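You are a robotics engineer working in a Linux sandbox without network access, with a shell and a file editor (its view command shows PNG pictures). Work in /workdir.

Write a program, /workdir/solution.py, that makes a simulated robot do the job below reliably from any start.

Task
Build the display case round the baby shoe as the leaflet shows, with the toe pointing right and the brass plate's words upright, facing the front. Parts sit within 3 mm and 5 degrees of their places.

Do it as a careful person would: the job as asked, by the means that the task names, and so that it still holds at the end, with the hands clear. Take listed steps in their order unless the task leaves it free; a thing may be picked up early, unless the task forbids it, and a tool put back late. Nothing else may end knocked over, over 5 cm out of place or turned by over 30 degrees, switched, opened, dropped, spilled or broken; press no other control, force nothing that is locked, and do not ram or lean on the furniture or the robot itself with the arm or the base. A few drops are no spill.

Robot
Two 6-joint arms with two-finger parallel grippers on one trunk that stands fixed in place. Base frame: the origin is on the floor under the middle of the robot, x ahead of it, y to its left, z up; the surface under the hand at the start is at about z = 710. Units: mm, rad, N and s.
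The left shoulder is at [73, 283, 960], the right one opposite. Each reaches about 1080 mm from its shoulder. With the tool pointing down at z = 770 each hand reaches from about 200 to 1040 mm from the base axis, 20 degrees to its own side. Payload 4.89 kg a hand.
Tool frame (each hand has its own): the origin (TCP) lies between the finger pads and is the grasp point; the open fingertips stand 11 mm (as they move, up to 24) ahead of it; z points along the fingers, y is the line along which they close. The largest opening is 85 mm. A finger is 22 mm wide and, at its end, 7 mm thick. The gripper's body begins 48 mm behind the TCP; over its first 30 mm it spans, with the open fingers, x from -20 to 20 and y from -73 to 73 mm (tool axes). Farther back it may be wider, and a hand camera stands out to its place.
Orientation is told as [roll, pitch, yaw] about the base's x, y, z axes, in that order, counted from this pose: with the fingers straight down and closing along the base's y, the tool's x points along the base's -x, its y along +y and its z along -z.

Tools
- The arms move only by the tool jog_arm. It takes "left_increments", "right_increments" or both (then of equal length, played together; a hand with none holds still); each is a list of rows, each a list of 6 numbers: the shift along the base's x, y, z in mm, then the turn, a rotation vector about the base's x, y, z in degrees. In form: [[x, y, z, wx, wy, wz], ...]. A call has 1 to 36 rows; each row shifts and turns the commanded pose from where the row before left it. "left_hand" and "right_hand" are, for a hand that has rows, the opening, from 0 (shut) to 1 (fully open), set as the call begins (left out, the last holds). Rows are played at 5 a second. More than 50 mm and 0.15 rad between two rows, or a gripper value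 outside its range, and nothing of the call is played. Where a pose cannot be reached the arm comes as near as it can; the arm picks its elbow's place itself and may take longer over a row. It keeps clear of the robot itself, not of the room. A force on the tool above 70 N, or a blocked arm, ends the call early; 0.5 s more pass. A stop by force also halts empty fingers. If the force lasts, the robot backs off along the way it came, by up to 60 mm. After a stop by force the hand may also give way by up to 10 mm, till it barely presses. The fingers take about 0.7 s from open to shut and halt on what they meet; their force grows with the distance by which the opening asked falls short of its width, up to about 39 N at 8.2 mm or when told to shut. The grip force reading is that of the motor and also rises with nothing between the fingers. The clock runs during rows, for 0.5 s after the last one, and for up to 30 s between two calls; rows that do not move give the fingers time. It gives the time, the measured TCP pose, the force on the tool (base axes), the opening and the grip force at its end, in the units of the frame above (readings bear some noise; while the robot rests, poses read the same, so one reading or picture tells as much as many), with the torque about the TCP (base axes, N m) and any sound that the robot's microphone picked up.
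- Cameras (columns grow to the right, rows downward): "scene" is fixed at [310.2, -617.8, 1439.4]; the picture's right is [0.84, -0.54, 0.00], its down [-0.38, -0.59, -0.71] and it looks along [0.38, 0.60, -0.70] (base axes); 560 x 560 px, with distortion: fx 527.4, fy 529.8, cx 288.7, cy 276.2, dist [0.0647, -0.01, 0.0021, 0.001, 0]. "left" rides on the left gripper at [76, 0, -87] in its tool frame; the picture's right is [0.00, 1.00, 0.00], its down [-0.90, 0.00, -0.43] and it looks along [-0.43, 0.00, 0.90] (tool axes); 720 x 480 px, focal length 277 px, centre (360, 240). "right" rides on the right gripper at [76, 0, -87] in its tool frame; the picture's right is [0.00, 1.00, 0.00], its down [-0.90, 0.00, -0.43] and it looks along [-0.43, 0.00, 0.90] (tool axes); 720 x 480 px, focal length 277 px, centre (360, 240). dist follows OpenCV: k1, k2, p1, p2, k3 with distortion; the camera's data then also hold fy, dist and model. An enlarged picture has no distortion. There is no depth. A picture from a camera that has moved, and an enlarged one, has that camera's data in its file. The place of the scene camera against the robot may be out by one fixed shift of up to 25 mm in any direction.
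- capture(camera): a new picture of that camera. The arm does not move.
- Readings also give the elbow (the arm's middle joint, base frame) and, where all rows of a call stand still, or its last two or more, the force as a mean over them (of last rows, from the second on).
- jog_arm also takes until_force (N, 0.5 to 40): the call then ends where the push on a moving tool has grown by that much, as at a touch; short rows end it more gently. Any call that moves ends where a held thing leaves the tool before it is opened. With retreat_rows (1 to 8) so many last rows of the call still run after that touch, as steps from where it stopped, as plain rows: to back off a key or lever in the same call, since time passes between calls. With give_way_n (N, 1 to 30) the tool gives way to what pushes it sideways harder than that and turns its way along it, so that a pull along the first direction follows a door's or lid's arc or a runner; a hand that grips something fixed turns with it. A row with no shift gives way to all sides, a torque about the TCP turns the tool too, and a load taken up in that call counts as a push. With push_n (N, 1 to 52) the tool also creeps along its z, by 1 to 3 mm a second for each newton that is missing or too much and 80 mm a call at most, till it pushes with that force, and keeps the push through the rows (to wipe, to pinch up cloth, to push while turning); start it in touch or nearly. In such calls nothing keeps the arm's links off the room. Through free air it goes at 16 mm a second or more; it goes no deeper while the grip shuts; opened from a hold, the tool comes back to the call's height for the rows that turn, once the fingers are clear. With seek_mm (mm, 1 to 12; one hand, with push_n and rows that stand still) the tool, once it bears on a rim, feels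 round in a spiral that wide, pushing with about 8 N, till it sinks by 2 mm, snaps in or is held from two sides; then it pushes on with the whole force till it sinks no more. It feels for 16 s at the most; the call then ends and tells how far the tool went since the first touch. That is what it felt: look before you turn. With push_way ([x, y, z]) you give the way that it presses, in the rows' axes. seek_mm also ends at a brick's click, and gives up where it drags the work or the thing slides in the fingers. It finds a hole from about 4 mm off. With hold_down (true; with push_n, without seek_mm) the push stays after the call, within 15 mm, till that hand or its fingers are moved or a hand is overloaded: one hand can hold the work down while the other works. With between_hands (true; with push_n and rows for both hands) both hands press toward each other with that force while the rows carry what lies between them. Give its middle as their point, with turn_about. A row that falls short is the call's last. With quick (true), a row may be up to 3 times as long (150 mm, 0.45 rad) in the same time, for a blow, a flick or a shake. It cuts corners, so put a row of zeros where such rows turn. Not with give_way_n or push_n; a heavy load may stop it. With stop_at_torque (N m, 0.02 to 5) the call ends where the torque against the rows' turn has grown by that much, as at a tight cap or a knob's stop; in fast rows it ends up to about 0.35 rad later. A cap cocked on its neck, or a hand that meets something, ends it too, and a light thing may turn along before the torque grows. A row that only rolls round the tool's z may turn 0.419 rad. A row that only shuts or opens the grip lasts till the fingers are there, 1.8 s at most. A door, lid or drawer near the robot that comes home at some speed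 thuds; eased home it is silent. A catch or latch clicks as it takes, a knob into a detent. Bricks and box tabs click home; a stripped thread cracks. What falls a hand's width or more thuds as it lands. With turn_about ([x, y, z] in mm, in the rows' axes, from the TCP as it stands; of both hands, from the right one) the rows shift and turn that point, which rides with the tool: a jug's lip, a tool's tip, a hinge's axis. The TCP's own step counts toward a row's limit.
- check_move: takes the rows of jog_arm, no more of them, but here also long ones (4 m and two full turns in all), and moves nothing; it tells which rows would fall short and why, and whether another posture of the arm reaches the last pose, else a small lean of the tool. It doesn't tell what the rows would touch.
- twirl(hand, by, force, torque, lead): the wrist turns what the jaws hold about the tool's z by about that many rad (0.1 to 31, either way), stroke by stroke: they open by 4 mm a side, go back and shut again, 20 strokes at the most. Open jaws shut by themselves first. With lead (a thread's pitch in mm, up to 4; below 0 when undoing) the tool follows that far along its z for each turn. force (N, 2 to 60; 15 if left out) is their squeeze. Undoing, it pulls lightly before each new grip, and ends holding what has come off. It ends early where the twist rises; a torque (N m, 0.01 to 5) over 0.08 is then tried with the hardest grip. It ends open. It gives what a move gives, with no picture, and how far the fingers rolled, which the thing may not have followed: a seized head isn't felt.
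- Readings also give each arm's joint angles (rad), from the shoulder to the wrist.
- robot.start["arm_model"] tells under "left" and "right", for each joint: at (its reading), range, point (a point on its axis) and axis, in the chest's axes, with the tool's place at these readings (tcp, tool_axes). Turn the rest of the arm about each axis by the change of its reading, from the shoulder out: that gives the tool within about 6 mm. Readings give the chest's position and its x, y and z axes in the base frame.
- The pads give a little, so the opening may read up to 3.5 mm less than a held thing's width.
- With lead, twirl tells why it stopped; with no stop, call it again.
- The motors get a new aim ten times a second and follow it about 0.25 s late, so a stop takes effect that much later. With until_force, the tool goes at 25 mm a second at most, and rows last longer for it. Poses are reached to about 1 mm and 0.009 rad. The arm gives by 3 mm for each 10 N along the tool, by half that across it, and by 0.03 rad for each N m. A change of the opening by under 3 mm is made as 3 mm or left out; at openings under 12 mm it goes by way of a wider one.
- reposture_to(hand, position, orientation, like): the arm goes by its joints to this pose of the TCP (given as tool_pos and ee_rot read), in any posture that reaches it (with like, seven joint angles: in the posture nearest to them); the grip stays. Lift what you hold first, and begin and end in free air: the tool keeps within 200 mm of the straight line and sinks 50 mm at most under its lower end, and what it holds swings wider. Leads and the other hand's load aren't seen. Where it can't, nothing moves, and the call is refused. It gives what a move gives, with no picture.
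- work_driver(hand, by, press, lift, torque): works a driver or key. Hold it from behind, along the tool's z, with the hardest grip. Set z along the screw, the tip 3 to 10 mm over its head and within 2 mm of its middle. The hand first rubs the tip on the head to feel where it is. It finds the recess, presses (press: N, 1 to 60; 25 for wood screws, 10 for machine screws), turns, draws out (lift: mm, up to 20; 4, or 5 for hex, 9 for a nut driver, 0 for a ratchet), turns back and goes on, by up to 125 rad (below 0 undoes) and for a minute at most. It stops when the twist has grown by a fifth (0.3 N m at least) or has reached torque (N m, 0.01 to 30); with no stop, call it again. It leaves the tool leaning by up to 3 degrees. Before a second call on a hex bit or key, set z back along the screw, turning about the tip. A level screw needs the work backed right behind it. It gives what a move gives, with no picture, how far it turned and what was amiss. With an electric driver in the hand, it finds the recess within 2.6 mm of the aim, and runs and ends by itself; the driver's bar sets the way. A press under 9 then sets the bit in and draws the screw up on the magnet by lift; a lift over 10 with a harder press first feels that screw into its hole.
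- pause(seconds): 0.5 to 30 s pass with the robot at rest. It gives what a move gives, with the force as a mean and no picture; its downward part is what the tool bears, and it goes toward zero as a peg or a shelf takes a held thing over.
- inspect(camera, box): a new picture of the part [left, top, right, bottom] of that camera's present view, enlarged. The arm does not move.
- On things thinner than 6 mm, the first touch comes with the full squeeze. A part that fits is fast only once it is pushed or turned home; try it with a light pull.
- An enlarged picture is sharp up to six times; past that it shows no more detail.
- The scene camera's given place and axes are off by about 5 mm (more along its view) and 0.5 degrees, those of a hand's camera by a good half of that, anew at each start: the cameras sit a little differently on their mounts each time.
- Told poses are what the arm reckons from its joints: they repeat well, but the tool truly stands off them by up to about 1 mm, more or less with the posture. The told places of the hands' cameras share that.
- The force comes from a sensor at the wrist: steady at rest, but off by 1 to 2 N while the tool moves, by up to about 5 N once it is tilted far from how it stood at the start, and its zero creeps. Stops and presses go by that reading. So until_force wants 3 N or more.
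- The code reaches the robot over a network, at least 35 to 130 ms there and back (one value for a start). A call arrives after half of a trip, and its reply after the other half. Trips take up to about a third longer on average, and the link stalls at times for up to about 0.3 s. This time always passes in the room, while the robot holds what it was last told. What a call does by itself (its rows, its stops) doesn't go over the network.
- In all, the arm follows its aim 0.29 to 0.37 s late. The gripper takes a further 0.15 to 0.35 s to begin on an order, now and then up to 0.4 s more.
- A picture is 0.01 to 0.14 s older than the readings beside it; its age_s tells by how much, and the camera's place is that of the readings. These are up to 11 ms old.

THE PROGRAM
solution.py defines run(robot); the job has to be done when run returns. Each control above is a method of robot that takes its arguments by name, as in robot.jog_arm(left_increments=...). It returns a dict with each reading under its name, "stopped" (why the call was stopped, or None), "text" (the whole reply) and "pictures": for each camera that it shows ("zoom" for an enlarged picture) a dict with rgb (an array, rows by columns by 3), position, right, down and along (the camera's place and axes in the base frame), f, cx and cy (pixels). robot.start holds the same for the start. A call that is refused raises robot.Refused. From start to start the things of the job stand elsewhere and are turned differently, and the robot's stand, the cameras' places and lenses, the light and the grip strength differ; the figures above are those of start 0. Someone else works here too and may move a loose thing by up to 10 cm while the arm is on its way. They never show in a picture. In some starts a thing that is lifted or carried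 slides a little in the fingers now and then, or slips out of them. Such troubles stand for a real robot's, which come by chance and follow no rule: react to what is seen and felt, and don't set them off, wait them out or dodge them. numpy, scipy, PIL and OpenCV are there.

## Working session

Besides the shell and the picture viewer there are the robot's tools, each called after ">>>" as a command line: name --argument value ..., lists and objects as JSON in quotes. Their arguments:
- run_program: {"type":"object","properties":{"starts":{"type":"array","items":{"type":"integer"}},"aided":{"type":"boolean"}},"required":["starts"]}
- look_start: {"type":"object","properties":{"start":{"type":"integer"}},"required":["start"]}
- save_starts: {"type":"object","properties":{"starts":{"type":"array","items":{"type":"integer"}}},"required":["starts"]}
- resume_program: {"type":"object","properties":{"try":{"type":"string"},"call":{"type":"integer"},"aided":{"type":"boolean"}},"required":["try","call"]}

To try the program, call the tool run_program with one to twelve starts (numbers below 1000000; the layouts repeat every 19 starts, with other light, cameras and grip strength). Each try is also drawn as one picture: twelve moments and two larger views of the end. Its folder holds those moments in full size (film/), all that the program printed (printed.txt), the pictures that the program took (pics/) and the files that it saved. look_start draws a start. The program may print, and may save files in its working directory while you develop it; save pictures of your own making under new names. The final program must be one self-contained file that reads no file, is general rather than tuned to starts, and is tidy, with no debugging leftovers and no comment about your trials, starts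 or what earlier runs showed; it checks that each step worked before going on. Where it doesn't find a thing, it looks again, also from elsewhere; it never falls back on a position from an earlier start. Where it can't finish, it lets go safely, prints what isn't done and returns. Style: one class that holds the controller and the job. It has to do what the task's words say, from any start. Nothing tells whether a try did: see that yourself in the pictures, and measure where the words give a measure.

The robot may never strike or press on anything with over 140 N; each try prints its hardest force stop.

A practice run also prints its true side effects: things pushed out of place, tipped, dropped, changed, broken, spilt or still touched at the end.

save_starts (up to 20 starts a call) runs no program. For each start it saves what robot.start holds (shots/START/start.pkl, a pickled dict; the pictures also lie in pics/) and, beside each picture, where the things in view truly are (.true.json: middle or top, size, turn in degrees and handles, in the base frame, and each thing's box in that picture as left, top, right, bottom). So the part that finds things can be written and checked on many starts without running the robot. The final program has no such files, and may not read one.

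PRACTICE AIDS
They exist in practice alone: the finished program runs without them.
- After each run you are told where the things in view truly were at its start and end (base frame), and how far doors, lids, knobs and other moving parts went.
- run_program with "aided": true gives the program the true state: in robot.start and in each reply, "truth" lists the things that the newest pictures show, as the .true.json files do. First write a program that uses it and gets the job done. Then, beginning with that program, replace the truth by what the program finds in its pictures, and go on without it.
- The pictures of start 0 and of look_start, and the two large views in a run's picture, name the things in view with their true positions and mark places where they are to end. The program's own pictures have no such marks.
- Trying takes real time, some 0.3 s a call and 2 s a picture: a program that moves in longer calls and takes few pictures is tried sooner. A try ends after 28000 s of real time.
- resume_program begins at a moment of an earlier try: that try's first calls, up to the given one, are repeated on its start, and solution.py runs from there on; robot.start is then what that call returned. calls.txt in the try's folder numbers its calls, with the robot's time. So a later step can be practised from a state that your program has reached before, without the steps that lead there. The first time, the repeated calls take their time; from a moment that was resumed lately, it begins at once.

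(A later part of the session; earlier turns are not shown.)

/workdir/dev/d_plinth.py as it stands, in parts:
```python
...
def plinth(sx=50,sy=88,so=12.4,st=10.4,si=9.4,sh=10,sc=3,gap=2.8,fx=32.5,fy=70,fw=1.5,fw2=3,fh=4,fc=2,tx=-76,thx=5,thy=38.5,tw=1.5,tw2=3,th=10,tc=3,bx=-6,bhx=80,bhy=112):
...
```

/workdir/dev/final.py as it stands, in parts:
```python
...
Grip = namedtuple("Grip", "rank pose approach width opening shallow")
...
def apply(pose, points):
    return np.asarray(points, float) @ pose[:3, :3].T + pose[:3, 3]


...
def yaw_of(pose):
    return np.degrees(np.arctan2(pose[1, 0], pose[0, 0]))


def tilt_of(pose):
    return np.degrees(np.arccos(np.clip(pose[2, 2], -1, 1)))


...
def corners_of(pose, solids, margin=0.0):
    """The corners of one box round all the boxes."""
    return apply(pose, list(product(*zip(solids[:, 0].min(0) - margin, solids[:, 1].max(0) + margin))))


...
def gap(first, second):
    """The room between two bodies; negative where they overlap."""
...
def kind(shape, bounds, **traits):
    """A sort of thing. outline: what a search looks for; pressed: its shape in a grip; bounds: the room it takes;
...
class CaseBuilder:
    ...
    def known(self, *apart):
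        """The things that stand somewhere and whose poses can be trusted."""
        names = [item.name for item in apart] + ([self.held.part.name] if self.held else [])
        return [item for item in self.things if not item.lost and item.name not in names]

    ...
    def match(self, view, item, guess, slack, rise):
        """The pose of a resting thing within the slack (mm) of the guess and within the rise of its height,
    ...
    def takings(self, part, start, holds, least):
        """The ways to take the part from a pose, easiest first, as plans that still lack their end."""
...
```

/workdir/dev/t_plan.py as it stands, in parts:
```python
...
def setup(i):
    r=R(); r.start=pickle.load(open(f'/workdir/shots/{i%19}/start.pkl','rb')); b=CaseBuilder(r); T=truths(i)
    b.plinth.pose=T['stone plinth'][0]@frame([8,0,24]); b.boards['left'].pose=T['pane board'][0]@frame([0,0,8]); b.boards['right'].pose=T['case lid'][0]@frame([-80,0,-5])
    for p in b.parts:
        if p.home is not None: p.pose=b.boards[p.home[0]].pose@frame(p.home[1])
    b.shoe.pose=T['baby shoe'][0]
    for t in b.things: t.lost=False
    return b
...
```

```bash
cd /workdir && python - <<'E'
import glob,re
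import numpy as np
# deltas of the first held fit in each line_up
for f in sorted(glob.glob('runs/0[23]*/log.txt')):
    L=open(f).read().split('\n'); part=None; inl=False
    for l in L:
        m=re.match(r'> install (.*) c\d+',l)
        if m: part=m[1]; inl=False
        if l.startswith('> line_up'): inl=True
        if l.startswith('> insert') or l.startswith('!'): inl=False
        m=re.match(r'  #(\d+) (ok |BAD) (.*) s=([\d.]+).*\] \[(.*)\]',l)
        if m and inl and m[3]==part:
            d=np.array(m[5].split(),float)
            if np.linalg.norm(d[:3])>6 or np.linalg.norm(d[3:])>6: print(f[5:17],m[1],m[2],part,m[4],d)
E
```

```text
021_start112 94 ok  back panel 1.00 [-0.4  4.8 -4.5  4.1  0.3 -0.3]
021_start112 100 BAD back panel 0.42 [ -0.1 -20.1  13.7  -9.1   0.    0.2]
021_start115 139 ok  left pane 0.93 [ 0.1  2.  -6.5  1.  -0.2  0. ]
021_start117 126 ok  left pane 0.89 [-0.4  0.  -7.6  0.2  0.   0.1]
021_start118 202 BAD back left post 0.50 [-20.3   0.2  10.4   0.2  14.    0.1]
021_start118 229 BAD front left post 0.56 [-21.3   0.2  15.9   0.   17.4  -0. ]
021_start118 251 BAD front left post 0.45 [-9.8  0.1  3.4  0.4  5.6 -0.1]
021_start118 271 BAD front left post 0.42 [-8.2 -0.5  0.2 -0.2  6.8 -0.1]
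021_start118 293 BAD front left post 0.48 [-6.7 -0.3 -0.3 -0.2  4.3 -0.1]
021_start118 311 BAD front left post 0.41 [-7.  -0.6  0.2 -0.3  4.6 -0.1]
021_start122 148 ok  right pane 0.86 [ 0.1 -1.7 -8.4  2.1  0.4 -0.3]
021_start126 154 ok  left pane 0.92 [ 0.2 -6.5 -6.8  0.2 -0.2  0.1]
021_start130 60 ok  brass plate 0.99 [ 0.3 -9.  -0.4  0.   0.1  0. ]
022_start122 90 ok  back panel 0.98 [ 1.5  0.1 -9.2  0.2 -0.5 -0.4]
022_start122 97 ok  right pane 0.97 [ 0.3 -7.4 -4.2  0.1  0.4 -0.1]
022_start122 107 ok  left pane 0.91 [  1.   -0.7 -17.4   0.3   0.1  -0.3]
022_start126 131 ok  left pane 0.87 [ 0.4 -4.4 -5.5  0.  -0.2  0.1]
022_start130 159 ok  back panel 1.00 [-0.3  4.8 -3.7  3.2  0.1 -0.3]
022_start130 169 ok  right pane 0.95 [ 0.9  0.6 -7.1  0.8 -0.3  0. ]
022_start130 176 ok  left pane 0.88 [ 0.7  0.8 -6.2  1.1 -0.3 -0. ]
024_start138 55 ok  brass plate 0.97 [ 0.5 -8.2  0.3 -0.1 -0.   0.1]
025_start200 33 ok  felt pad 0.98 [ 153.7 -262.8   36.1   -2.5   -0.3    1.5]
025_start200 120 ok  back right post 0.96 [ 1.328e+02 -2.947e+02  4.500e+01 -4.000e-01  2.000e-01  9.000e-01]
025_start200 126 ok  back left post 1.00 [ 130.6 -178.6   42.7    0.2   -0.3    1.2]
025_start200 132 ok  front right post 0.96 [ 3.490e+01 -4.164e+02  4.440e+01  4.000e-01 -1.000e-01  1.600e+00]
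025_start200 138 ok  front left post 0.97 [  29.2 -300.9   44.7   -0.    -0.5    1.2]
025_start200 200 ok  lid 0.96 [-38.9 259.9 127.6   0.4  -1.7   1.7]
025_start201 30 ok  felt pad 1.00 [ 1.446e+02 -2.442e+02  3.760e+01 -2.000e-01 -4.000e-01  1.000e-01]
025_start201 91 ok  back right post 0.98 [ 1.234e+02 -2.785e+02  4.590e+01 -5.000e-01 -1.000e-01 -1.000e-01]
025_start201 97 ok  back left post 0.96 [ 1.232e+02 -1.628e+02  4.550e+01 -4.000e-01 -1.000e-01  1.000e-01]
025_start201 103 ok  front right post 0.97 [ 2.280e+01 -3.977e+02  4.490e+01  1.000e-01 -3.000e-01 -0.000e+00]
025_start201 128 ok  front left post 0.97 [  4.5 -34.3  43.5   0.3  -1.    1.1]
025_start201 198 ok  lid 0.94 [-1.000e+01  2.718e+02  1.274e+02  2.000e-01 -1.300e+00 -4.400e+00]
025_start202 33 ok  felt pad 0.97 [ 6.170e+01 -2.467e+02  4.210e+01 -1.000e+00 -3.000e-01 -1.000e-01]
025_start202 72 ok  back right post 0.99 [ 4.08e+01 -2.80e+02  4.53e+01  3.00e-01 -2.00e-01 -6.00e-01]
025_start202 78 ok  back left post 0.99 [  42.6 -162.6   44.9   -0.    -0.3    0. ]
025_start202 84 ok  front right post 0.99 [-5.890e+01 -3.982e+02  4.430e+01  3.000e-01  1.000e-01 -2.000e-01]
025_start202 90 ok  front left post 0.98 [-5.74e+01 -2.82e+02  4.48e+01  4.00e-01 -2.00e-01 -2.00e-01]
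025_start203 33 ok  felt pad 1.00 [ 2.360e+01 -2.442e+02  3.870e+01  1.000e-01  3.000e-01  3.000e-01]
025_start203 94 ok  back right post 0.96 [  7.8 -95.6  28.7   0.5   0.4   4.4]
025_start203 100 ok  back left post 0.97 [   3.2 -163.1   44.1   -0.4   -0.5   -0.4]
025_start203 106 ok  front right post 0.99 [-9.450e+01 -3.967e+02  4.400e+01  5.000e-01 -6.000e-01  1.000e-01]
025_start203 112 ok  front left post 0.97 [-9.590e+01 -2.818e+02  4.390e+01  2.000e-01 -3.000e-01 -1.000e-01]
025_start203 169 ok  right pane 0.88 [ 0.1 -6.8 -4.2  0.3  0.1 -0. ]
025_start203 193 ok  lid 0.93 [-136.6  273.1  128.1    0.8   -0.9   -2.5]
025_start204 49 ok  felt pad 1.00 [ 173.8 -261.4   37.4   -0.8    0.6   -8.2]
025_start204 110 ok  back right post 0.99 [ 1.398e+02 -3.034e+02  4.470e+01 -2.000e-01  1.000e-01 -8.300e+00]
025_start204 116 ok  back left post 0.99 [ 167.  -187.5   44.7    0.5   -0.2   -8.3]
025_start204 118 ok  back left post 0.98 [ 0.6 -1.5 -7.6 -0.9  0.1 -0. ]
025_start204 124 ok  front right post 0.97 [ 4.190e+01 -4.082e+02  4.380e+01  1.000e-01 -1.000e-01 -8.500e+00]
025_start204 130 ok  front left post 0.99 [ 6.640e+01 -2.958e+02  4.420e+01 -4.000e-01  1.000e-01 -8.400e+00]
025_start204 241 ok  back right post 0.99 [-0.1  1.8 25.9 -9.2  0.4 -0.2]
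025_start204 247 ok  back left post 0.99 [-4.1 -3.1 23.8  9.4 -9.5 -0.5]
025_start204 249 ok  back left post 0.99 [ 1.  -0.7 -9.4 -0.2 -0.1 -0.1]
025_start204 264 ok  right pane 0.86 [-0.1 -4.6 -6.6  0.  -0.1 -0.4]
025_start204 335 ok  lid 0.97 [-17.2 256.6 126.4   1.5  -2.2  -7.4]
025_start205 68 ok  felt pad 0.97 [-157.2  339.1   37.1   -1.1   -0.5  177.5]
025_start205 91 ok  back right post 0.99 [ 1.405e+02 -2.961e+02  4.360e+01  0.000e+00  2.000e-01 -2.300e+00]
025_start205 97 ok  back left post 0.98 [ 145.5 -181.1   44.2    0.2    0.    -1.9]
025_start205 103 ok  front right post 0.97 [ 4.100e+01 -4.121e+02  4.450e+01  3.000e-01 -1.000e-01 -2.100e+00]
025_start205 109 ok  front left post 0.98 [ 4.520e+01 -2.983e+02  4.400e+01 -4.000e-01 -2.000e-01 -1.800e+00]
025_start205 176 ok  right pane 0.93 [-0.1 -0.5 -6.9  0.7  0.  -0.1]
025_start205 197 ok  lid 0.99 [ 13.1 261.2 126.7  -0.   -1.3  -2.4]
025_start206 71 ok  felt pad 0.89 [  -6.  -243.    37.1   -1.2    1.1  -29.5]
025_start206 73 ok  felt pad 0.79 [ 0.8  0.1 -6.6  1.8 -0.2  0.5]
025_start206 93 ok  back right post 0.99 [ 6.400e+01 -2.945e+02  4.540e+01 -2.000e-01 -0.000e+00 -6.100e+00]
025_start206 99 ok  back left post 0.97 [ 8.470e+01 -1.801e+02  4.460e+01 -1.000e-01  1.000e-01 -6.400e+00]
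025_start206 126 ok  front right post 0.97 [ 1.454e+02  5.170e+01  4.410e+01  1.000e+00 -1.000e-01 -7.150e+01]
025_start206 132 ok  front left post 0.97 [ -14.8 -287.5   46.5    0.4   -0.3   -6.3]
025_start206 204 ok  lid 0.95 [-60.3 275.2 129.    0.4  -1.2 -10.3]
025_start206 215 ok  lid 0.95 [ 3.530e+01  2.792e+02  1.286e+02 -1.000e-01 -2.000e-01 -3.030e+01]
025_start207 49 ok  felt pad 0.97 [ 162.1 -109.3   47.7   -3.6    1.4    7. ]
025_start207 95 ok  back right post 0.97 [217.6 -91.9  44.4   0.6  -0.3 -63. ]
025_start207 101 ok  back left post 0.96 [ 1.307e+02 -1.684e+02  4.550e+01  3.000e-01 -6.000e-01 -1.000e-01]
025_start207 107 ok  front right post 0.96 [ 3.220e+01 -4.076e+02  4.400e+01 -4.000e-01 -2.000e-01 -0.000e+00]
025_start207 113 ok  front left post 0.97 [ 3.17e+01 -2.90e+02  4.40e+01  3.00e-01 -5.00e-01  1.00e-01]
025_start208 30 ok  felt pad 0.99 [ 1.616e+02 -2.550e+02  3.810e+01 -9.000e-01 -1.000e-01  5.800e+00]
025_start208 91 ok  back right post 0.99 [ 1.510e+02 -2.863e+02  4.670e+01 -1.000e-01 -2.000e-01  5.700e+00]
025_start208 97 ok  back left post 0.99 [ 132.1 -171.4   44.5   -0.6   -0.3    6. ]
025_start208 103 ok  front right post 0.98 [ 5.130e+01 -4.152e+02  4.440e+01  5.000e-01 -3.000e-01  5.900e+00]
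025_start208 132 ok  front left post 0.97 [ 1.618e+02 -8.590e+01  4.740e+01  1.000e-01 -1.000e-01  3.670e+01]
025_start208 192 ok  right pane 0.90 [ 0.3 -4.8 -7.2  1.1 -0.3 -0.2]
025_start208 216 ok  lid 0.95 [-30.5 271.7 127.3   1.   -1.8   9.7]
025_start209 49 ok  felt pad 0.97 [ 183.2 -314.4   38.2   -1.7    1.     0.4]
025_start209 111 ok  back right post 0.98 [ 3.954e+02  4.220e+01  4.570e+01 -2.000e-01  3.000e-01  5.960e+01]
025_start209 117 ok  back left post 0.98 [ 1.674e+02 -1.717e+02  4.510e+01  1.000e-01 -2.000e-01 -5.000e-01]
025_start209 123 ok  front right post 0.96 [ 6.590e+01 -4.061e+02  4.480e+01  2.000e-01 -0.000e+00 -6.000e-01]
025_start209 129 ok  front left post 0.99 [ 6.72e+01 -2.89e+02  4.45e+01  1.00e-01 -0.00e+00 -3.00e-01]
025_start209 190 ok  lid 0.97 [ 58.1 255.2 128.    0.4  -1.   -8.6]
025_start210 71 ok  felt pad 0.99 [-70.5 205.8  37.2   1.1  -0.5 171.8]
025_start210 113 ok  back right post 0.98 [  34.6 -282.2   43.5    0.3   -0.4   -9.9]
025_start210 119 ok  back left post 0.99 [  64.3 -168.2   45.4    0.5   -0.2  -10. ]
025_start210 125 ok  front right post 0.97 [-6.480e+01 -3.836e+02  4.460e+01  7.000e-01  2.000e-01 -9.900e+00]
025_start210 150 ok  front left post 0.98 [  3.  -48.6  51.6   0.3  -0.2  -1.6]
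025_start210 216 ok  lid 0.92 [-105.1  285.2  125.6    0.    -0.8   -7.9]
025_start211 50 ok  felt pad 0.97 [ 185.7 -255.5   44.1   -1.3   -1.5   -5.9]
025_start211 89 ok  back right post 0.94 [ 1.478e+02 -3.057e+02  4.480e+01 -2.000e-01 -3.000e-01 -8.000e+00]
025_start211 114 ok  back left post 0.97 [78.8 81.4 53.5 -0.3 -0.3 86.8]
025_start211 120 ok  front right post 0.97 [ 5.07e+01 -4.11e+02  4.53e+01 -4.00e-01  0.00e+00 -7.80e+00]
025_start211 126 ok  front left post 0.96 [ 7.430e+01 -2.963e+02  4.480e+01 -1.000e-01 -3.000e-01 -7.700e+00]
025_start211 169 ok  lid 0.95 [-11.  258.5 127.1  -0.   -0.7  -7.6]
028_start202 47 ok  lid 0.96 [-1.083e+02  2.654e+02  1.266e+02  2.000e-01 -1.100e+00 -3.000e+00]
029_start212 33 ok  felt pad 1.00 [ 1.030e+02 -2.458e+02  3.840e+01 -5.000e-01 -1.000e-01  0.000e+00]
029_start212 56 ok  back right post 0.97 [ 8.190e+01 -2.808e+02  4.390e+01  5.000e-01 -2.000e-01 -6.000e-01]
029_start212 62 ok  back left post 1.00 [  82.3 -163.6   43.4    0.5   -0.2    0. ]
029_start212 68 ok  front right post 0.98 [-1.850e+01 -3.991e+02  4.340e+01  4.000e-01 -2.000e-01 -5.000e-01]
029_start212 74 ok  front left post 1.00 [-1.800e+01 -2.834e+02  4.300e+01  2.000e-01 -4.000e-01 -4.000e-01]
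029_start212 173 ok  lid 0.92 [-7.230e+01  2.561e+02  1.288e+02 -2.000e-01  0.000e+00  9.000e-01]
029_start213 32 ok  felt pad 0.99 [ 156.8 -256.5   39.    -0.9   -0.7    0.9]
029_start213 75 ok  back right post 0.97 [ 1.359e+02 -2.896e+02  4.400e+01 -0.000e+00 -2.000e-01 -0.000e+00]
029_start213 81 ok  back left post 0.96 [ 1.329e+02 -1.744e+02  4.490e+01  2.000e-01 -1.000e-01  0.000e+00]
029_start213 87 ok  front right post 0.97 [ 3.290e+01 -4.111e+02  4.410e+01 -2.000e-01  5.000e-01 -1.000e-01]
029_start213 93 ok  front left post 0.99 [ 3.280e+01 -2.954e+02  4.410e+01  1.000e-01 -2.000e-01  1.000e-01]
029_start213 180 ok  lid 0.95 [ 6.500e+00  2.521e+02  1.287e+02  2.000e-01 -6.000e-01 -5.200e+00]
029_start214 33 ok  felt pad 0.98 [ 155.6 -254.1   38.2   -0.4   -0.3    7.5]
029_start214 75 ok  back right post 0.98 [  83.1 -162.5   28.7    0.4    0.2    6.6]
029_start214 81 ok  back left post 0.97 [ 125.  -167.4   44.4   -0.    -0.3    6.9]
029_start214 83 ok  back left post 0.97 [ 0.4  0.1 -7.6  0.   0.3 -0.2]
029_start214 89 ok  front right post 0.95 [ 4.740e+01 -4.131e+02  4.370e+01  2.000e-01 -0.000e+00  7.200e+00]
029_start214 95 ok  front left post 0.95 [ 2.740e+01 -2.992e+02  4.370e+01  2.000e-01 -3.000e-01  6.600e+00]
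029_start214 192 ok  lid 0.96 [-1.10e+00  1.77e+02 -3.33e+01 -3.51e+01  1.00e-01  1.20e+00]
029_start215 30 ok  felt pad 0.97 [ 1.437e+02 -2.441e+02  3.920e+01 -2.000e-01 -3.000e-01  6.000e-01]
029_start215 76 ok  back right post 0.95 [ 3.669e+02  3.700e+00  4.510e+01 -6.000e-01 -1.000e-01  5.950e+01]
029_start215 82 ok  back left post 0.97 [ 123.1 -163.1   45.9   -0.2   -0.6   -0.4]
029_start215 88 ok  front right post 0.95 [ 2.140e+01 -3.981e+02  4.390e+01  3.000e-01  0.000e+00 -4.000e-01]
029_start215 117 ok  front left post 0.96 [144.6 -74.7  37.9   0.2  -0.9  29.5]
029_start215 176 ok  lid 0.99 [-4.060e+01  2.816e+02  1.291e+02  1.000e-01 -9.000e-01  0.000e+00]
029_start216 33 ok  felt pad 0.99 [ 9.940e+01 -2.521e+02  3.990e+01 -8.000e-01 -2.000e-01 -6.400e+00]
029_start216 72 ok  back right post 0.98 [ 6.790e+01 -2.912e+02  4.460e+01  3.000e-01 -2.000e-01 -6.900e+00]
029_start216 78 ok  back left post 0.96 [ 8.790e+01 -1.749e+02  4.390e+01 -1.000e-01 -4.000e-01 -6.400e+00]
029_start216 84 ok  front right post 0.97 [-3.100e+01 -3.982e+02  4.470e+01  1.000e-01 -5.000e-01 -6.800e+00]
029_start216 90 ok  front left post 0.96 [ -11.8 -283.4   42.8    0.3   -0.6   -6.6]
029_start216 170 ok  lid 0.98 [-90.5 271.4 125.5   0.5  -1.6  -5.8]
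029_start217 33 ok  felt pad 0.98 [ 3.350e+01 -2.349e+02  3.920e+01 -1.000e-01  2.000e-01 -9.900e+00]
029_start217 72 ok  back right post 0.98 [-5.400e+00 -2.771e+02  4.310e+01  5.000e-01 -2.000e-01 -1.080e+01]
029_start217 78 ok  back left post 0.97 [  27.7 -164.8   43.7    0.    -0.3  -10.8]
029_start217 84 ok  front right post 0.98 [-1.045e+02 -3.795e+02  4.340e+01 -0.000e+00  1.000e-01 -1.090e+01]
029_start217 90 ok  front left post 0.98 [-7.080e+01 -2.676e+02  4.270e+01 -2.000e-01 -5.000e-01 -1.070e+01]
029_start217 202 ok  lid 0.99 [-112.6  216.   109.3   -4.9    1.5   -9.3]
029_start218 41 ok  felt pad 0.97 [ 105.8 -270.8   34.6   -0.     0.7    1.8]
029_start219 33 ok  felt pad 0.99 [ 1.555e+02 -2.613e+02  3.880e+01  1.000e-01  3.000e-01  1.000e+00]
029_start219 102 ok  back right post 0.98 [ 1.356e+02 -2.961e+02  4.550e+01 -2.000e-01 -2.000e-01  6.000e-01]
029_start219 127 ok  back left post 0.99 [ 42.8 -69.8  53.5   0.3  -0.4  -4.2]
029_start219 133 ok  front right post 0.99 [ 3.52e+01 -4.17e+02  4.46e+01 -3.00e-01 -5.00e-01  6.00e-01]
029_start219 139 ok  front left post 0.99 [  31.1 -298.5   44.3    0.6   -0.5    0.7]
029_start219 206 ok  lid 0.95 [-36.9 260.6 126.8   0.5  -1.1   1.2]
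029_start220 30 ok  felt pad 1.00 [ 1.432e+02 -2.433e+02  3.850e+01 -2.000e-01 -0.000e+00 -0.000e+00]
029_start220 110 ok  back right post 0.97 [ 1.223e+02 -2.782e+02  4.410e+01  3.000e-01 -1.000e-01  0.000e+00]
029_start220 116 ok  back left post 0.96 [ 1.236e+02 -1.616e+02  4.490e+01  5.000e-01 -6.000e-01 -1.000e-01]
029_start220 122 ok  front right post 0.95 [ 2.350e+01 -3.977e+02  4.410e+01  2.000e-01 -3.000e-01  1.000e-01]
029_start220 128 ok  front left post 0.95 [ 2.360e+01 -2.826e+02  4.500e+01  0.000e+00 -1.000e-01 -5.000e-01]
029_start220 226 ok  front right post 0.95 [-3.7 -0.5 27.  -0.2  4.1 -0.9]
029_start220 236 ok  front left post 0.97 [-6.  -0.9 28.2 -0.3  3.7  0.5]
029_start220 238 ok  front left post 0.96 [ 4.9  0.8 -6.2  0.3 -2.  -0.5]
029_start220 275 ok  lid 0.93 [-11.3 272.8 128.6   0.5  -1.2  -4.4]
029_start222 33 ok  felt pad 0.99 [  23.5 -242.9   36.1    0.3    0.6    0.7]
029_start222 72 ok  back right post 0.97 [ 2.800e+00 -2.784e+02  4.240e+01 -0.000e+00 -1.000e-01 -2.000e-01]
029_start222 78 ok  back left post 0.98 [ 2.400e+00 -1.634e+02  4.430e+01  1.000e-01 -5.000e-01  1.000e-01]
029_start222 84 ok  front right post 0.99 [-9.670e+01 -3.996e+02  4.470e+01 -0.000e+00  2.000e-01 -0.000e+00]
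029_start222 90 ok  front left post 0.98 [-9.560e+01 -2.834e+02  4.410e+01  0.000e+00 -3.000e-01 -2.000e-01]
029_start222 202 ok  lid 0.94 [-82.5 181.3 -34.4 -35.1  -0.8   0.5]
029_start223 30 ok  felt pad 0.97 [ 173.8 -260.8   34.5   -3.5    0.6   -8.1]
029_start223 52 ok  back right post 0.99 [ 1.418e+02 -3.034e+02  4.470e+01  3.000e-01 -1.000e-01 -8.500e+00]
029_start223 58 ok  back left post 0.97 [ 1.659e+02 -1.885e+02  4.420e+01  1.000e-01  2.000e-01 -8.400e+00]
029_start223 64 ok  front right post 0.98 [ 4.32e+01 -4.08e+02  4.49e+01  3.00e-01 -3.00e-01 -8.20e+00]
029_start223 70 ok  front left post 0.98 [  69.1 -293.4   45.     0.3   -0.3   -7.9]
029_start223 182 ok  lid 0.86 [-24.  243.3 127.6  -0.4  -0.3  -4.3]
029_start223 184 ok  lid 0.98 [ 5.9  0.3 -6.3  0.5  0.1 -3.2]
030_start221 51 ok  felt pad 1.00 [  65.6 -236.8   39.    -0.8   -0.7   -0.5]
030_start224 30 ok  felt pad 0.97 [ 165.1 -259.2   37.8    0.3    0.4   -1.3]
030_start225 70 ok  felt pad 0.99 [  91.3 -305.9   39.4   -0.7    0.6   -0.7]
030_start226 30 ok  felt pad 0.99 [ 1.528e+02 -2.471e+02  3.930e+01 -7.000e-01 -1.000e-01 -1.000e-01]
030_start227 69 ok  felt pad 0.97 [ 159.9 -248.9   42.5   -0.7   -1.6    6.1]
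030_start229 69 ok  felt pad 1.00 [ 7.000e+01 -2.422e+02  3.890e+01 -1.200e+00  2.000e-01 -9.400e+00]
030_start231 33 ok  felt pad 0.99 [ 1.078e+02 -2.426e+02  3.950e+01 -2.000e-01 -5.000e-01  3.000e-01]
030_start233 33 ok  felt pad 1.00 [ 154.1 -245.5   37.9   -0.3   -0.     5.2]
030_start235 54 ok  felt pad 1.00 [ 9.530e+01 -2.431e+02  3.700e+01 -2.000e-01  2.000e-01 -7.700e+00]
030_start236 68 ok  felt pad 0.97 [  23.5 -234.8   41.8   -0.7    0.5  -13.6]
030_start236 70 ok  felt pad 0.97 [-0.4 -0.7 -6.6  0.5 -0.  -1.2]
030_start237 51 ok  felt pad 1.00 [ 101.2 -242.2   39.4   -0.3   -0.3   -5.1]
030_start241 69 ok  felt pad 0.99 [ 2.440e+01 -2.372e+02  4.060e+01 -1.000e-01 -3.000e-01  0.000e+00]
030_start241 71 ok  felt pad 1.00 [ 3.4 -2.5 -7.2  0.7 -0.2 -0.5]
033_start250 52 ok  felt pad 0.95 [-147.7  -49.   -28.8   18.6  -15.4 -101.6]
033_start250 75 ok  back right post 0.99 [  90.6 -278.2   43.3   -0.4   -0.3   -0.6]
033_start250 81 ok  back left post 0.99 [  90.9 -160.6   45.3    0.5   -0.4   -0.6]
033_start250 83 ok  back left post 0.97 [ 1.2 -1.8 -8.9 -0.8  0.   0.5]
033_start250 89 ok  front right post 0.97 [-6.900e+00 -3.965e+02  4.340e+01 -1.000e-01 -3.000e-01 -1.000e-01]
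033_start250 95 ok  front left post 0.99 [-7.800e+00 -2.798e+02  4.470e+01  5.000e-01 -8.000e-01 -1.000e-01]
033_start250 138 ok  lid 0.68 [-76.  275.  132.8  -1.5  -1.2   5. ]
033_start250 140 ok  lid 0.72 [  6.5   1.7 -11.7   2.4   2.1  -3.5]
033_start250 163 ok  lid 0.97 [ 2.880e+01  2.837e+02  1.301e+02  0.000e+00 -1.000e-01 -1.830e+01]
033_start251 49 ok  felt pad 0.94 [ -89.7 -120.1    1.9    9.9   14.3  -95.7]
033_start252 52 ok  felt pad 0.95 [ -43.6 -117.   -15.3   14.4   16.1  -84.5]
033_start252 75 ok  back right post 0.97 [ 1.442e+02 -2.824e+02  4.370e+01 -2.000e-01 -2.000e-01  6.100e+00]
033_start252 81 ok  back left post 0.98 [ 124.8 -167.    45.1    0.3    0.     6.4]
033_start252 87 ok  front right post 0.98 [ 4.520e+01 -4.142e+02  4.410e+01 -5.000e-01 -1.000e-01  6.600e+00]
033_start252 93 ok  front left post 0.98 [ 2.450e+01 -2.992e+02  4.460e+01  1.000e-01 -7.000e-01  6.600e+00]
033_start252 136 ok  lid 0.96 [-22.  270.7 127.5   0.7  -0.9   5.3]
033_start253 49 ok  felt pad 0.96 [-118.8 -102.3   -2.1   12.9   14.   -95.6]
033_start253 72 ok  back right post 0.97 [ 1.234e+02 -2.786e+02  4.450e+01  0.000e+00 -1.000e-01 -1.000e-01]
033_start253 78 ok  back left post 0.98 [ 1.232e+02 -1.617e+02  4.530e+01  3.000e-01 -2.000e-01 -1.000e-01]
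033_start253 84 ok  front right post 0.96 [ 2.380e+01 -3.981e+02  4.500e+01  1.000e-01  0.000e+00  1.000e-01]
033_start253 90 ok  front left post 0.98 [  23.6 -280.8   45.3    0.4    0.    -0. ]
033_start253 134 ok  lid 0.95 [-4.170e+01  2.862e+02  1.273e+02  2.000e-01 -1.300e+00  0.000e+00]
033_start254 52 ok  felt pad 0.98 [-67.5 -85.6 -24.5  24.    7.6 -96.1]
033_start254 75 ok  back right post 0.98 [ 6.93e+01 -2.82e+02  4.41e+01  2.00e-01 -3.00e-01 -7.10e+00]
033_start254 81 ok  back left post 0.97 [  90.8 -167.3   44.9    0.4   -0.7   -6.5]
033_start254 87 ok  front right post 1.00 [-3.020e+01 -3.911e+02  4.390e+01  2.000e-01 -5.000e-01 -6.500e+00]
033_start254 93 ok  front left post 0.99 [-1.040e+01 -2.762e+02  4.450e+01  0.000e+00 -1.000e-01 -6.400e+00]
033_start254 136 ok  lid 0.96 [-92.1 279.6 128.7   0.4  -0.8  -5.9]
033_start255 52 ok  felt pad 0.98 [-129.3  -33.3  -16.9   22.5    9.  -116.5]
033_start255 72 ok  back right post 0.98 [ 5.800e+00 -2.743e+02  4.560e+01 -6.000e-01 -1.000e-01 -1.060e+01]
033_start255 78 ok  back left post 0.99 [  37.2 -161.    44.3    0.2   -0.3  -10.5]
033_start255 84 ok  front right post 0.97 [-9.320e+01 -3.759e+02  4.490e+01 -3.000e-01  1.000e-01 -1.070e+01]
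033_start255 90 ok  front left post 0.99 [ -60.4 -263.6   44.5   -0.3   -0.3  -10.9]
033_start255 177 ok  back left post 0.98 [ 98.6   2.4  28.8   0.8   0.8 -89.9]
033_start255 179 ok  back left post 1.00 [-0.4  1.3 -5.9 -0.5  1.3 -0.2]
033_start256 52 ok  felt pad 0.98 [-63.3 -89.7 -13.3  15.3  16.9 -84.5]
033_start256 77 ok  back right post 0.96 [ 9.260e+01 -2.973e+02  4.390e+01 -6.000e-01  1.000e-01  1.900e+00]
033_start256 83 ok  back left post 0.97 [ 8.600e+01 -1.809e+02  4.530e+01 -4.000e-01 -1.000e-01  2.100e+00]
033_start256 89 ok  front right post 0.97 [-5.100e+00 -4.198e+02  4.500e+01 -1.000e-01 -2.000e-01  2.100e+00]
033_start256 95 ok  front left post 0.96 [-1.420e+01 -3.046e+02  4.460e+01 -2.000e-01 -3.000e-01  2.200e+00]
033_start256 138 ok  lid 0.93 [-6.170e+01  2.734e+02  1.277e+02  2.000e-01 -1.100e+00 -1.000e+00]
033_start257 52 ok  felt pad 0.96 [-169.6  -27.7   52.1   -4.8    7.1 -112.4]
033_start257 74 ok  back right post 0.98 [ 1.357e+02 -2.938e+02  4.380e+01  1.000e-01 -3.000e-01  6.000e-01]
033_start257 80 ok  back left post 0.98 [ 131.4 -178.2   45.3   -0.5   -0.2    1. ]
033_start257 86 ok  front right post 0.97 [ 3.420e+01 -4.156e+02  4.360e+01 -1.000e-01 -3.000e-01  5.000e-01]
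033_start257 92 ok  front left post 0.97 [ 3.080e+01 -2.997e+02  4.420e+01  1.000e-01 -6.000e-01  6.000e-01]
033_start257 141 ok  lid 0.99 [-35.8 264.8 126.3   0.5  -1.2   1.5]
033_start258 49 ok  felt pad 0.98 [ 130.  -243.7   37.3   -1.2    0.9   -3. ]
033_start258 69 ok  back right post 0.74 [ 1.255e+02 -2.782e+02  5.740e+01  2.000e-01  3.000e-01  1.000e-01]
033_start258 118 ok  back right post 1.00 [210.7 -90.1  43.5  -0.3   0.  -64.4]
033_start258 124 ok  back left post 0.98 [ 1.232e+02 -1.622e+02  4.400e+01  2.000e-01  2.000e-01 -1.000e-01]
033_start258 130 ok  front right post 0.96 [ 2.340e+01 -3.984e+02  4.430e+01  1.000e-01  1.000e-01  1.000e-01]
033_start258 136 ok  front left post 0.98 [  23.4 -282.7   43.7    0.4   -0.3   -0.4]
033_start258 203 ok  lid 0.96 [  0.3 274.1 128.3  -0.3  -2.1  -3. ]
033_start259 52 ok  felt pad 0.96 [-21.4 -33.5  17.1  -2.4  -1.1 -87.8]
033_start259 129 ok  back right post 0.99 [163.9  -9.8  43.5   0.2   0.3 -62.8]
033_start259 135 ok  back left post 0.98 [  44.5 -158.1   44.6   -0.3   -0.7   -0.3]
033_start259 164 ok  front right post 0.99 [118.1  78.   44.3   0.3   0.6 -62.5]
033_start259 170 ok  front left post 0.98 [ -54.5 -278.5   45.    -0.4   -0.3    0. ]
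033_start259 228 ok  lid 0.93 [-109.6  269.7  126.1    0.9   -1.6   -2.4]
033_start260 54 ok  felt pad 0.95 [-46.  -30.7  16.9   0.1   3.5  94.1]
033_start260 77 ok  back right post 0.93 [ 1.600e+00 -2.746e+02  4.390e+01  0.000e+00 -1.000e-01 -5.000e-01]
033_start260 83 ok  back left post 0.97 [   0.  -160.5   44.4    0.3   -0.2    0.2]
033_start260 89 ok  front right post 0.96 [-9.820e+01 -3.972e+02  4.430e+01 -2.000e-01 -3.000e-01 -4.000e-01]
033_start260 95 ok  front left post 0.97 [-9.780e+01 -2.804e+02  4.400e+01  3.000e-01 -3.000e-01  2.000e-01]
033_start260 138 ok  lid 0.98 [-141.1  275.8  128.3    0.5   -1.    -1.9]
```

```bash
cd /workdir/dev && cat > t_state.py <<'E'
from t_plan import *
def load(run,call):
    S=pickle.load(open(f'/workdir/runs/{run}/state{call}.pkl','rb')); b=setup(0)
    b.robot.start={**b.robot.start,**S['start']}; vars(b).update(S['st']); N={t.name:t for t in b.things}
    for n,d in S['things'].items(): vars(N[n]).update(d)
    if S['held']: b.held=SimpleNamespace(**{**S['held'],'part':N[S['held']['part']],'grip':Grip(*S['held']['grip'])})
    return b,N
def P(p): return '[%.1f %.1f %.1f | y%.1f t%.1f]'%(*p[:3,3],yaw_of(p),tilt_of(p))
E
cat > _t.py <<'E'
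from t_state import *
b,N=load('033_start267',227); p=N['felt pad']
print(p.lost,P(p.pose)); print((inv(b.plinth.pose)@p.pose).round(2))
print(apply(inv(b.plinth.pose),corners_of(p.pose,p.kind.bounds)).round())
for t in b.known(p): print(t.name, round(gap((p.pose,p.kind.bounds),(t.pose,t.kind.bounds)),1), end='; ')
for l in (0.5,-1,-3): print(l,len(list(b.takings(p,p.pose,p.kind.spare_grips,l))))
E
python _t.py; ls ../runs/033_start267/r*.pkl | head -4; cat rv.py | head -20
```

```text
False [751.6 175.3 733.0 | y96.0 t40.2]
[[ -0.14  -0.99  -0.06 -69.36]
 [  0.75  -0.15   0.64 116.96]
 [ -0.64   0.04   0.76  -0.91]
 [  0.     0.     0.     1.  ]]
[[   1.  105.   15.]
 [  -0.  117.   29.]
 [-132.   85.   21.]
 [-133.   97.   34.]
 [  -7.  149.  -23.]
 [  -8.  160.   -9.]
 [-140.  129.  -17.]
 [-141.  141.   -3.]]
plinth 1.4; left board -0.1; right board 270.7; brass plate 57.7; baby shoe 263.7; back right post 44.6; back left post 75.9; front right post 135.8; front left post 195.5; long pane 94.4; back panel 144.1; right pane 44.2; left pane 133.1; lid 288.3; 0.5 0
-1 1
-3 6
../runs/033_start267/r033.pkl
../runs/033_start267/r034.pkl
../runs/033_start267/r057.pkl
../runs/033_start267/r058.pkl
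"""rv.py rundir n:k ... : views of a round"""
from core import *
def ldr(run,n):
    d=pickle.load(open(f'/workdir/runs/{run}/r{int(n):03d}.pkl','rb')); d['views']=[View(cv2.imdecode(v[0],1).astype(np.float32),*v[1:]) for v in d['views']]; return d
if __name__=='__main__':
    ims=[]
    for a in sys.argv[2:]:
        n,k=a.split(':'); v=ldr(sys.argv[1],n)['views'][int(k)]; im=draw(v,[],1,1.25); cv2.putText(im,a,(5,20),0,.7,(255,255,0),2); ims.append(im)
    if len(ims)>4: ims=[cv2.resize(i,None,fx=.7,fy=.7,interpolation=cv2.INTER_AREA) for i in ims]
    show(ims,3 if len(ims)>4 else min(2,len(ims)))
```

```bash
cd /workdir/dev && python rv.py 033_start267 33:2 34:1 >/dev/null
```

```text
(no output)
```

View /workdir/dev/a.png

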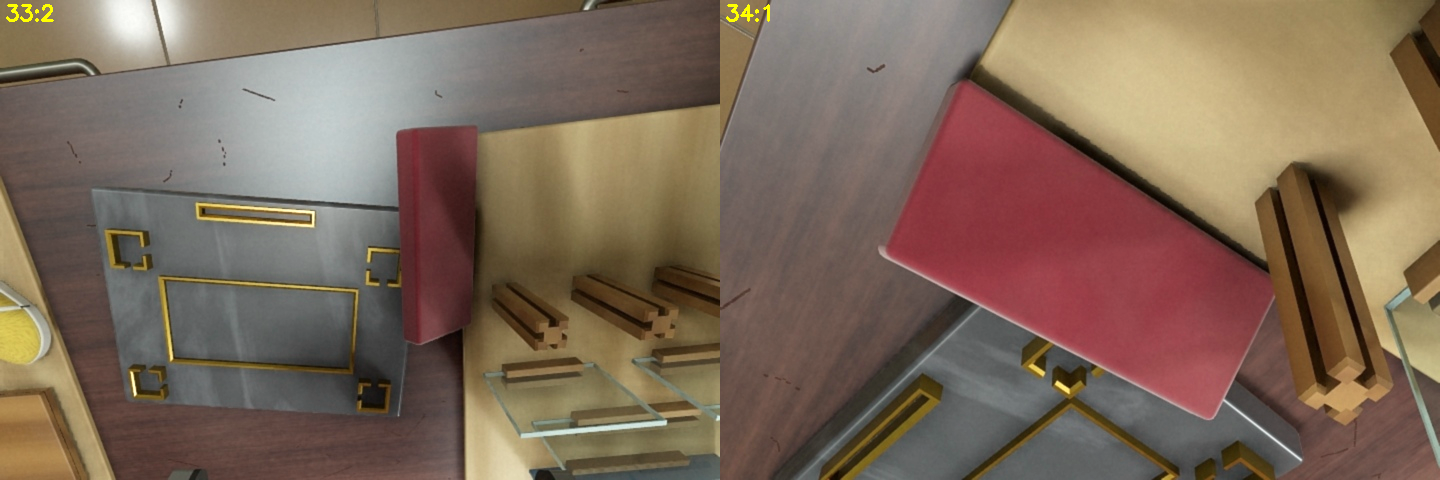

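```bash
cd /workdir && python - <<'E'
import glob,re,os
for d in sorted(glob.glob('runs/0*')):
    f=d+'/log.txt'
    if not os.path.exists(f) or int(d[5:8])<14: continue
    t=open(f).read()
    if 'survey' not in t: continue
    ev=re.findall(r'^!! c\d+ (.*)',t,re.M)
    short=[]
    for e in ev:
        e=e.replace('the way of the ','').replace(' was cut short','*').replace('the ','').replace('lies where no grip can take it','NOGRIP').replace('is not where it should be','?').replace('has something in fingers\' way','blk')
        if not short or short[-1]!=e: short.append(e)
    pr=open(d+'/printed.txt').read() if os.path.exists(d+'/printed.txt') else ''
    bad='Not fitted' in pr or 'Error' in pr
    if bad or any('pane' in s for s in short): print(d[5:8],d[14:],'FAIL' if bad else 'ok',[s[:26] for s in short][:7])
E
cat dev/inject.py | head -30
```

```text
021 112 FAIL ['back panel is not seen in ', 'back panel is nowhere to b']
021 113 ok ['back left post*', 'long pane*']
021 115 ok ['back left post*', 'left pane does not go into', 'front right post blk', 'right pane sits off its pl']
021 118 FAIL ['brass plate ?', 'baby shoe sits off its pla', 'left pane sits off its pla', 'left pane does not go into', 'back left post is not seen', 'front left post is not see', 'front left post is nowhere']
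021 122 ok ['right pane NOGRIP', 'left pane ?']
021 126 ok ['right pane NOGRIP', 'left pane ?']
022 130 ok ['baby shoe*', 'baby shoe sits off its pla', 'left pane ?', 'lid*', 'place of lid is not in ord']
022 131 FAIL ['brass plate ?']
024 139 ok ['left pane ?']
025 200 ok ['brass plate*', 'baby shoe*', 'back panel*']
025 201 ok ['baby shoe*', 'front left post*', 'left pane*']
025 202 FAIL ['baby shoe*', 'long pane*', 'left arm was stopped on it']
025 203 ok ['brass plate*', 'back right post*', 'long pane*']
025 204 ok ['felt pad*', 'baby shoe*', 'baby shoe ?', 'back panel*', 'left pane*', 'left pane blk', 'back right post ?']
025 205 ok ['felt pad ?', 'felt pad*', 'long pane*', 'right pane*']
025 206 ok ['plinth ?', 'felt pad*', 'front right post*', 'right pane*', 'plinth ?']
025 207 FAIL ['felt pad*', 'back right post*', 'long pane*', 'back panel is not between ', 'back panel is nowhere to b']
025 208 ok ['brass plate*', 'baby shoe*', 'front left post*', 'back panel*', 'right pane*']
025 209 ok ['felt pad ?', 'baby shoe*', 'back right post*', 'back panel*']
025 210 ok ['felt pad*', 'brass plate*', 'front left post*', 'long pane*']
029 212 ok ['back panel*', 'left pane*', 'lid*']
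029 213 ok ['brass plate*', 'left pane*', 'lid*']
029 214 ok ['back right post*', 'long pane*', 'long pane is not between j', 'lid*']
029 216 ok ['brass plate*', 'back panel*', 'left pane*']
029 217 ok ['brass plate*', 'long pane*', 'left arm was stopped on it', 'lid*', 'left board ?']
029 218 FAIL ['brass plate*', 'baby shoe blk']
029 219 ok ['brass plate*', 'back left post*', 'back panel*']
029 220 ok ['brass plate*', 'baby shoe blk', 'long pane*', 'lid*']
029 221 FAIL ['plinth ?', 'plinth blk']
029 222 ok ['brass plate*', 'long pane*', 'long pane is not between j', 'lid*', 'left board ?']
029 223 ok ['back panel*', 'left pane*', 'lid*']
030 221 FAIL ['plinth ?', 'baby shoe*', 'dev stop: shoe done']
030 224 FAIL ['baby shoe*', 'dev stop: shoe done']
030 225 FAIL ['plinth ?', 'felt pad ?', 'baby shoe*', 'dev stop: shoe done']
030 226 FAIL ['baby shoe*', 'dev stop: shoe done']
030 227 FAIL ['felt pad*', 'baby shoe*', 'dev stop: shoe done']
030 229 FAIL ['plinth ?', 'baby shoe*', 'dev stop: shoe done']
030 231 FAIL ['baby shoe*', 'dev stop: shoe done']
030 233 FAIL ['baby shoe*', 'dev stop: shoe done']
030 235 FAIL ['plinth ?', 'baby shoe*', 'dev stop: shoe done']
030 236 FAIL ['plinth ?', 'baby shoe*', 'dev stop: shoe done']
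030 237 FAIL ['plinth ?', 'baby shoe*', 'baby shoe is nowhere to be', 'dev cap']
030 241 FAIL ['plinth ?', 'baby shoe*', 'dev stop: shoe done']
033 251 FAIL ['felt pad*', 'baby shoe*', 'baby shoe NOGRIP']
033 255 FAIL ['felt pad*', 'long pane*', 'place of long pane is not ', 'back left post NOGRIP', 'back left post does not co', 'dev cap']
033 258 ok ['felt pad*', 'place of back right post i', 'baby shoe*', 'back panel*']
033 267 FAIL ['felt pad*', 'felt pad NOGRIP']

_carry=CaseBuilder.carry; _R={}
def carry(self,goal):
    if not _R:
        g=_R['g']=np.random.default_rng(int(self.robot.start['pictures']['left']['rgb'].sum())%100000+SEED)
        names=[p.name for p in self.parts]; w=np.array(WEIGHTS,float)
        _R['todo']=list(g.choice(names,NDROPS,False,w/w.sum())); L('TODO',[str(n) for n in _R['todo']])
    part,hand=self.held.part,self.held.hand
    if part.name not in _R['todo']: return _carry(self,goal)
    _R['todo'].remove(part.name); path=self.route(goal); self.shift(hand,[0,0,18],pace=4,until_force=20)
    rows=[]; play=self.play; self.play=lambda h,r,**o:rows.extend(r); self.move(hand,*path,pace=20); del self.play
    k=min(int(_R['g'].integers(1,17)),len(rows)-3); w=self.opening(hand)
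    self.play(hand,rows[:k]); L('DROP',part.name,'row',k,'of',len(rows),P(self.held_pose()))
    self.play(hand,rows[k:k+4],**{hand+'_hand':min(1,(w+14)/85)})
    raise RuntimeError(f"the way of the {part.name} was cut short")
CaseBuilder.carry=carry
```

```bash
cd /workdir && python - <<'E'
import glob,re
for f in sorted(glob.glob('runs/0[23][39]*/log.txt')):
    t=open(f).read()
    for seg in t.split('> install ')[1:]:
        if not seg.startswith('lid') or '> line_up' not in seg: continue
        seg=seg.split('> line_up')[1].split('> insert')[0]
        print(f[5:8],f[14:17],' | '.join(m[0]+' '+m[1]+' d'+','.join(m[2].split()[:2]+m[2].split()[5:])+' G '+m[3] for m in re.findall(r'plinth s=([\d.]+) (n=\d+).*\] \[(.*)\]\n  guides . (s=.*)',seg)[:2]))
E
```

```text
029 212 0.69 n=349 d-0.3,0.1,-0. G s=0.90 n=110 [-0.06 -0.28  0.   -0.12]
029 213 0.72 n=353 d-0.1,0.,-0. G s=0.95 n=119 [-0.12  0.06  0.02 -0.04]
029 214 0.79 n=414 d-0.6,0.2,-0. G s=0.92 n=117 [-0.42  0.41 -0.02  0.05]
029 215 0.74 n=383 d-0.,-0.3,-0. G s=0.93 n=103 [ 0.29  0.26  0.   -0.03]
029 216 0.66 n=416 d-1.1,-0.6,-0.2 G s=0.95 n=111 [-0.25 -0.28  0.01 -0.18] | 0.68 n=349 d0.1,0.4,-0. G s=0.93 n=76 [-0.26 -0.34 -0.01 -0.17]
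029 217 0.70 n=368 d-0.4,-0.2,0. G s=0.94 n=94 [ 0.18 -0.13  0.   -0.01]
029 219 0.73 n=408 d-0.1,0.3,-0. G s=0.95 n=110 [ 0.03  0.05  0.   -0.06]
029 220 0.68 n=373 d-0.7,-0.1,0.3 G s=0.86 n=128 [ 0.09 -0.12  0.01 -0.13]
029 222 0.69 n=308 d0.4,0.,-0. G s=0.88 n=84 [ 0.09 -0.17 -0.   -0.05]
029 223 0.80 n=323 d0.4,0.5,-0.1 G s=0.98 n=49 [-0.23 -0.32 -0.    0.01] | 0.77 n=372 d0.1,-0.2,-0. G s=0.98 n=54 [ 0.19 -1.07  0.    0.04]
033 250 0.75 n=265 d-0.2,0.3,0. G s=0.98 n=43 [-0.17  0.05 -0.    0.04] | 0.82 n=215 d1.7,0.1,0. G s=1.00 n=39 [-1.79 -0.01  0.   -0.03]
033 250 0.64 n=358 d-0.5,-0.4,-0.1 G s=0.94 n=109 [ 0.16 -0.15 -0.01 -0.03]
033 252 0.76 n=385 d-0.1,0.3,-0. G s=0.87 n=122 [ 0.02 -0.29 -0.02 -0.04]
033 253 0.64 n=325 d-0.2,-0.1,-0. G s=0.94 n=110 [ 0.06 -0.01 -0.    0.15]
033 254 0.76 n=358 d0.,1.1,-0.1 G s=0.91 n=96 [ 0.39 -0.2  -0.01 -0.01]
033 256 0.63 n=291 d-0.1,-0.3,-0. G s=0.95 n=99 [ 0.39 -0.45 -0.   -0.03]
033 257 0.78 n=366 d0.1,-0.1,0. G s=0.95 n=101 [ 0.31  0.19 -0.   -0.  ]
033 258 0.73 n=351 d-0.3,0.6,0. G s=0.99 n=73 [-0.32 -0.15  0.    0.05] | 0.69 n=345 d-0.1,-0.,0. G s=1.00 n=40 [-0.15 -0.04 -0.   -0.09]
033 259 0.68 n=312 d-0.3,0.4,-0. G s=0.94 n=66 [ 0.54  0.26 -0.   -0.13] | 0.73 n=325 d0.1,-0.,0. G s=1.00 n=40 [ 0.59 -0.03 -0.   -0.01]
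033 260 0.83 n=388 d0.1,-0.1,-0. G s=0.96 n=97 [-0.59 -0.1  -0.   -0.02]
```

```bash
cd /workdir && python - <<'E'
import glob,re,collections
import numpy as np
D=collections.defaultdict(list)
for f in sorted(glob.glob('runs/0[23][359]*/log.txt')):
    cur='';sub=''
    for l in open(f):
        m=re.match(r'> (install|review|find|pull_plinth|survey) (.*)c\d+',l)
        if m: cur=m[1]+' '+m[2].split()[-1] if m[2].strip() else m[1]; sub=''
        m=re.match(r'> (line_up|check)',l)
        if m: sub=m[1]
        m=re.match(r'  #(\d+) (ok |BAD) (.*) s=([\d.]+) n=(\d+) p=([\d.]+)',l)
        if m: D[cur,sub,m[3].split()[-1]].append((float(m[4]),int(m[5]),float(m[6]),m[2]=='BAD'))
for k,v in sorted(D.items()):
    v=np.array(v); g=v[v[:,3]==0]
    if len(g)>3 and (np.sort(g[:,0])[1]<0.76 or v[:,3].sum()): print(k,len(v),'s',np.sort(g[:,0])[:4],'med',np.median(g[:,0]),'p',g[:,2].min(),'BAD',[(a,c) for a,b,c,d in v.tolist() if d][:5])
E
```

```text
('find plinth', '', 'plinth') 55 s [0.84 0.85 0.87 0.9 ] med 0.95 p 0.67 BAD [(0.18, 0.91), (0.15, 0.97), (0.18, 0.98), (0.16, 0.97), (0.16, 0.97)]
('install lid', 'line_up', 'lid') 41 s [0.68 0.72 0.86 0.91] med 0.95 p 0.65 BAD []
('install lid', 'line_up', 'plinth') 41 s [0.63 0.64 0.64 0.64] med 0.71 p 0.55 BAD [(0.61, 0.94), (0.6, 0.93)]
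('install pad', '', 'pad') 110 s [0.63 0.73 0.73 0.75] med 0.92 p 0.55 BAD [(0.37, 0.28), (0.38, 0.52)]
('install pane', 'check', 'pane') 91 s [0.66 0.72 0.72 0.75] med 0.97 p 0.5 BAD []
('install post', '', 'post') 297 s [0.9  0.91 0.91 0.92] med 0.96 p 0.25 BAD [(0.29, 0.5)]
('install shoe', '', 'shoe') 90 s [0.79 0.83 0.84 0.85] med 0.91 p 0.57 BAD [(0.04, 0.05)]
('pull_plinth', '', 'plinth') 74 s [0.85 0.86 0.87 0.87] med 0.94 p 0.76 BAD [(0.21, 0.75), (0.36, 0.45)]
('review board', '', 'board') 287 s [0.71 0.72 0.73 0.74] med 0.96 p 0.69 BAD [(0.23, 0.56), (0.34, 0.74)]
('review board', '', 'pad') 18 s [0.7  0.7  0.7  0.72] med 0.85 p 0.6 BAD []
('review board', '', 'pane') 355 s [0.68 0.7  0.76 0.78] med 0.91 p 0.5 BAD [(0.52, 0.5), (0.6, 0.5), (0.35, 0.5), (0.6, 0.5)]
('review plinth', '', 'pane') 75 s [0.63 0.72 0.81 0.82] med 0.98 p 0.5 BAD [(0.62, 0.5)]
('review plinth', '', 'panel') 56 s [0.87 0.96 0.96 0.96] med 1.0 p 0.64 BAD [(0.46, 0.71), (0.36, 0.72)]
('review plinth', '', 'post') 337 s [0.64 0.82 0.82 0.84] med 0.945 p 0.44 BAD [(0.41, 0.56), (0.62, 0.67), (0.26, 0.39), (0.47, 0.58), (0.4, 0.55)]
('review plinth', '', 'shoe') 98 s [0.82 0.94 0.94 0.94] med 0.99 p 0.73 BAD [(0.16, 0.0)]
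('survey left', '', 'board') 36 s [0.68 0.7  0.71 0.71] med 0.76 p 0.65 BAD []
('survey left', '', 'pad') 36 s [0.62 0.65 0.67 0.68] med 0.79 p 0.62 BAD [(0.59, 0.68), (0.55, 0.77), (0.44, 0.84), (0.54, 0.9)]
('survey right', '', 'board') 36 s [0.74 0.75 0.77 0.77] med 0.8 p 0.74 BAD []
```

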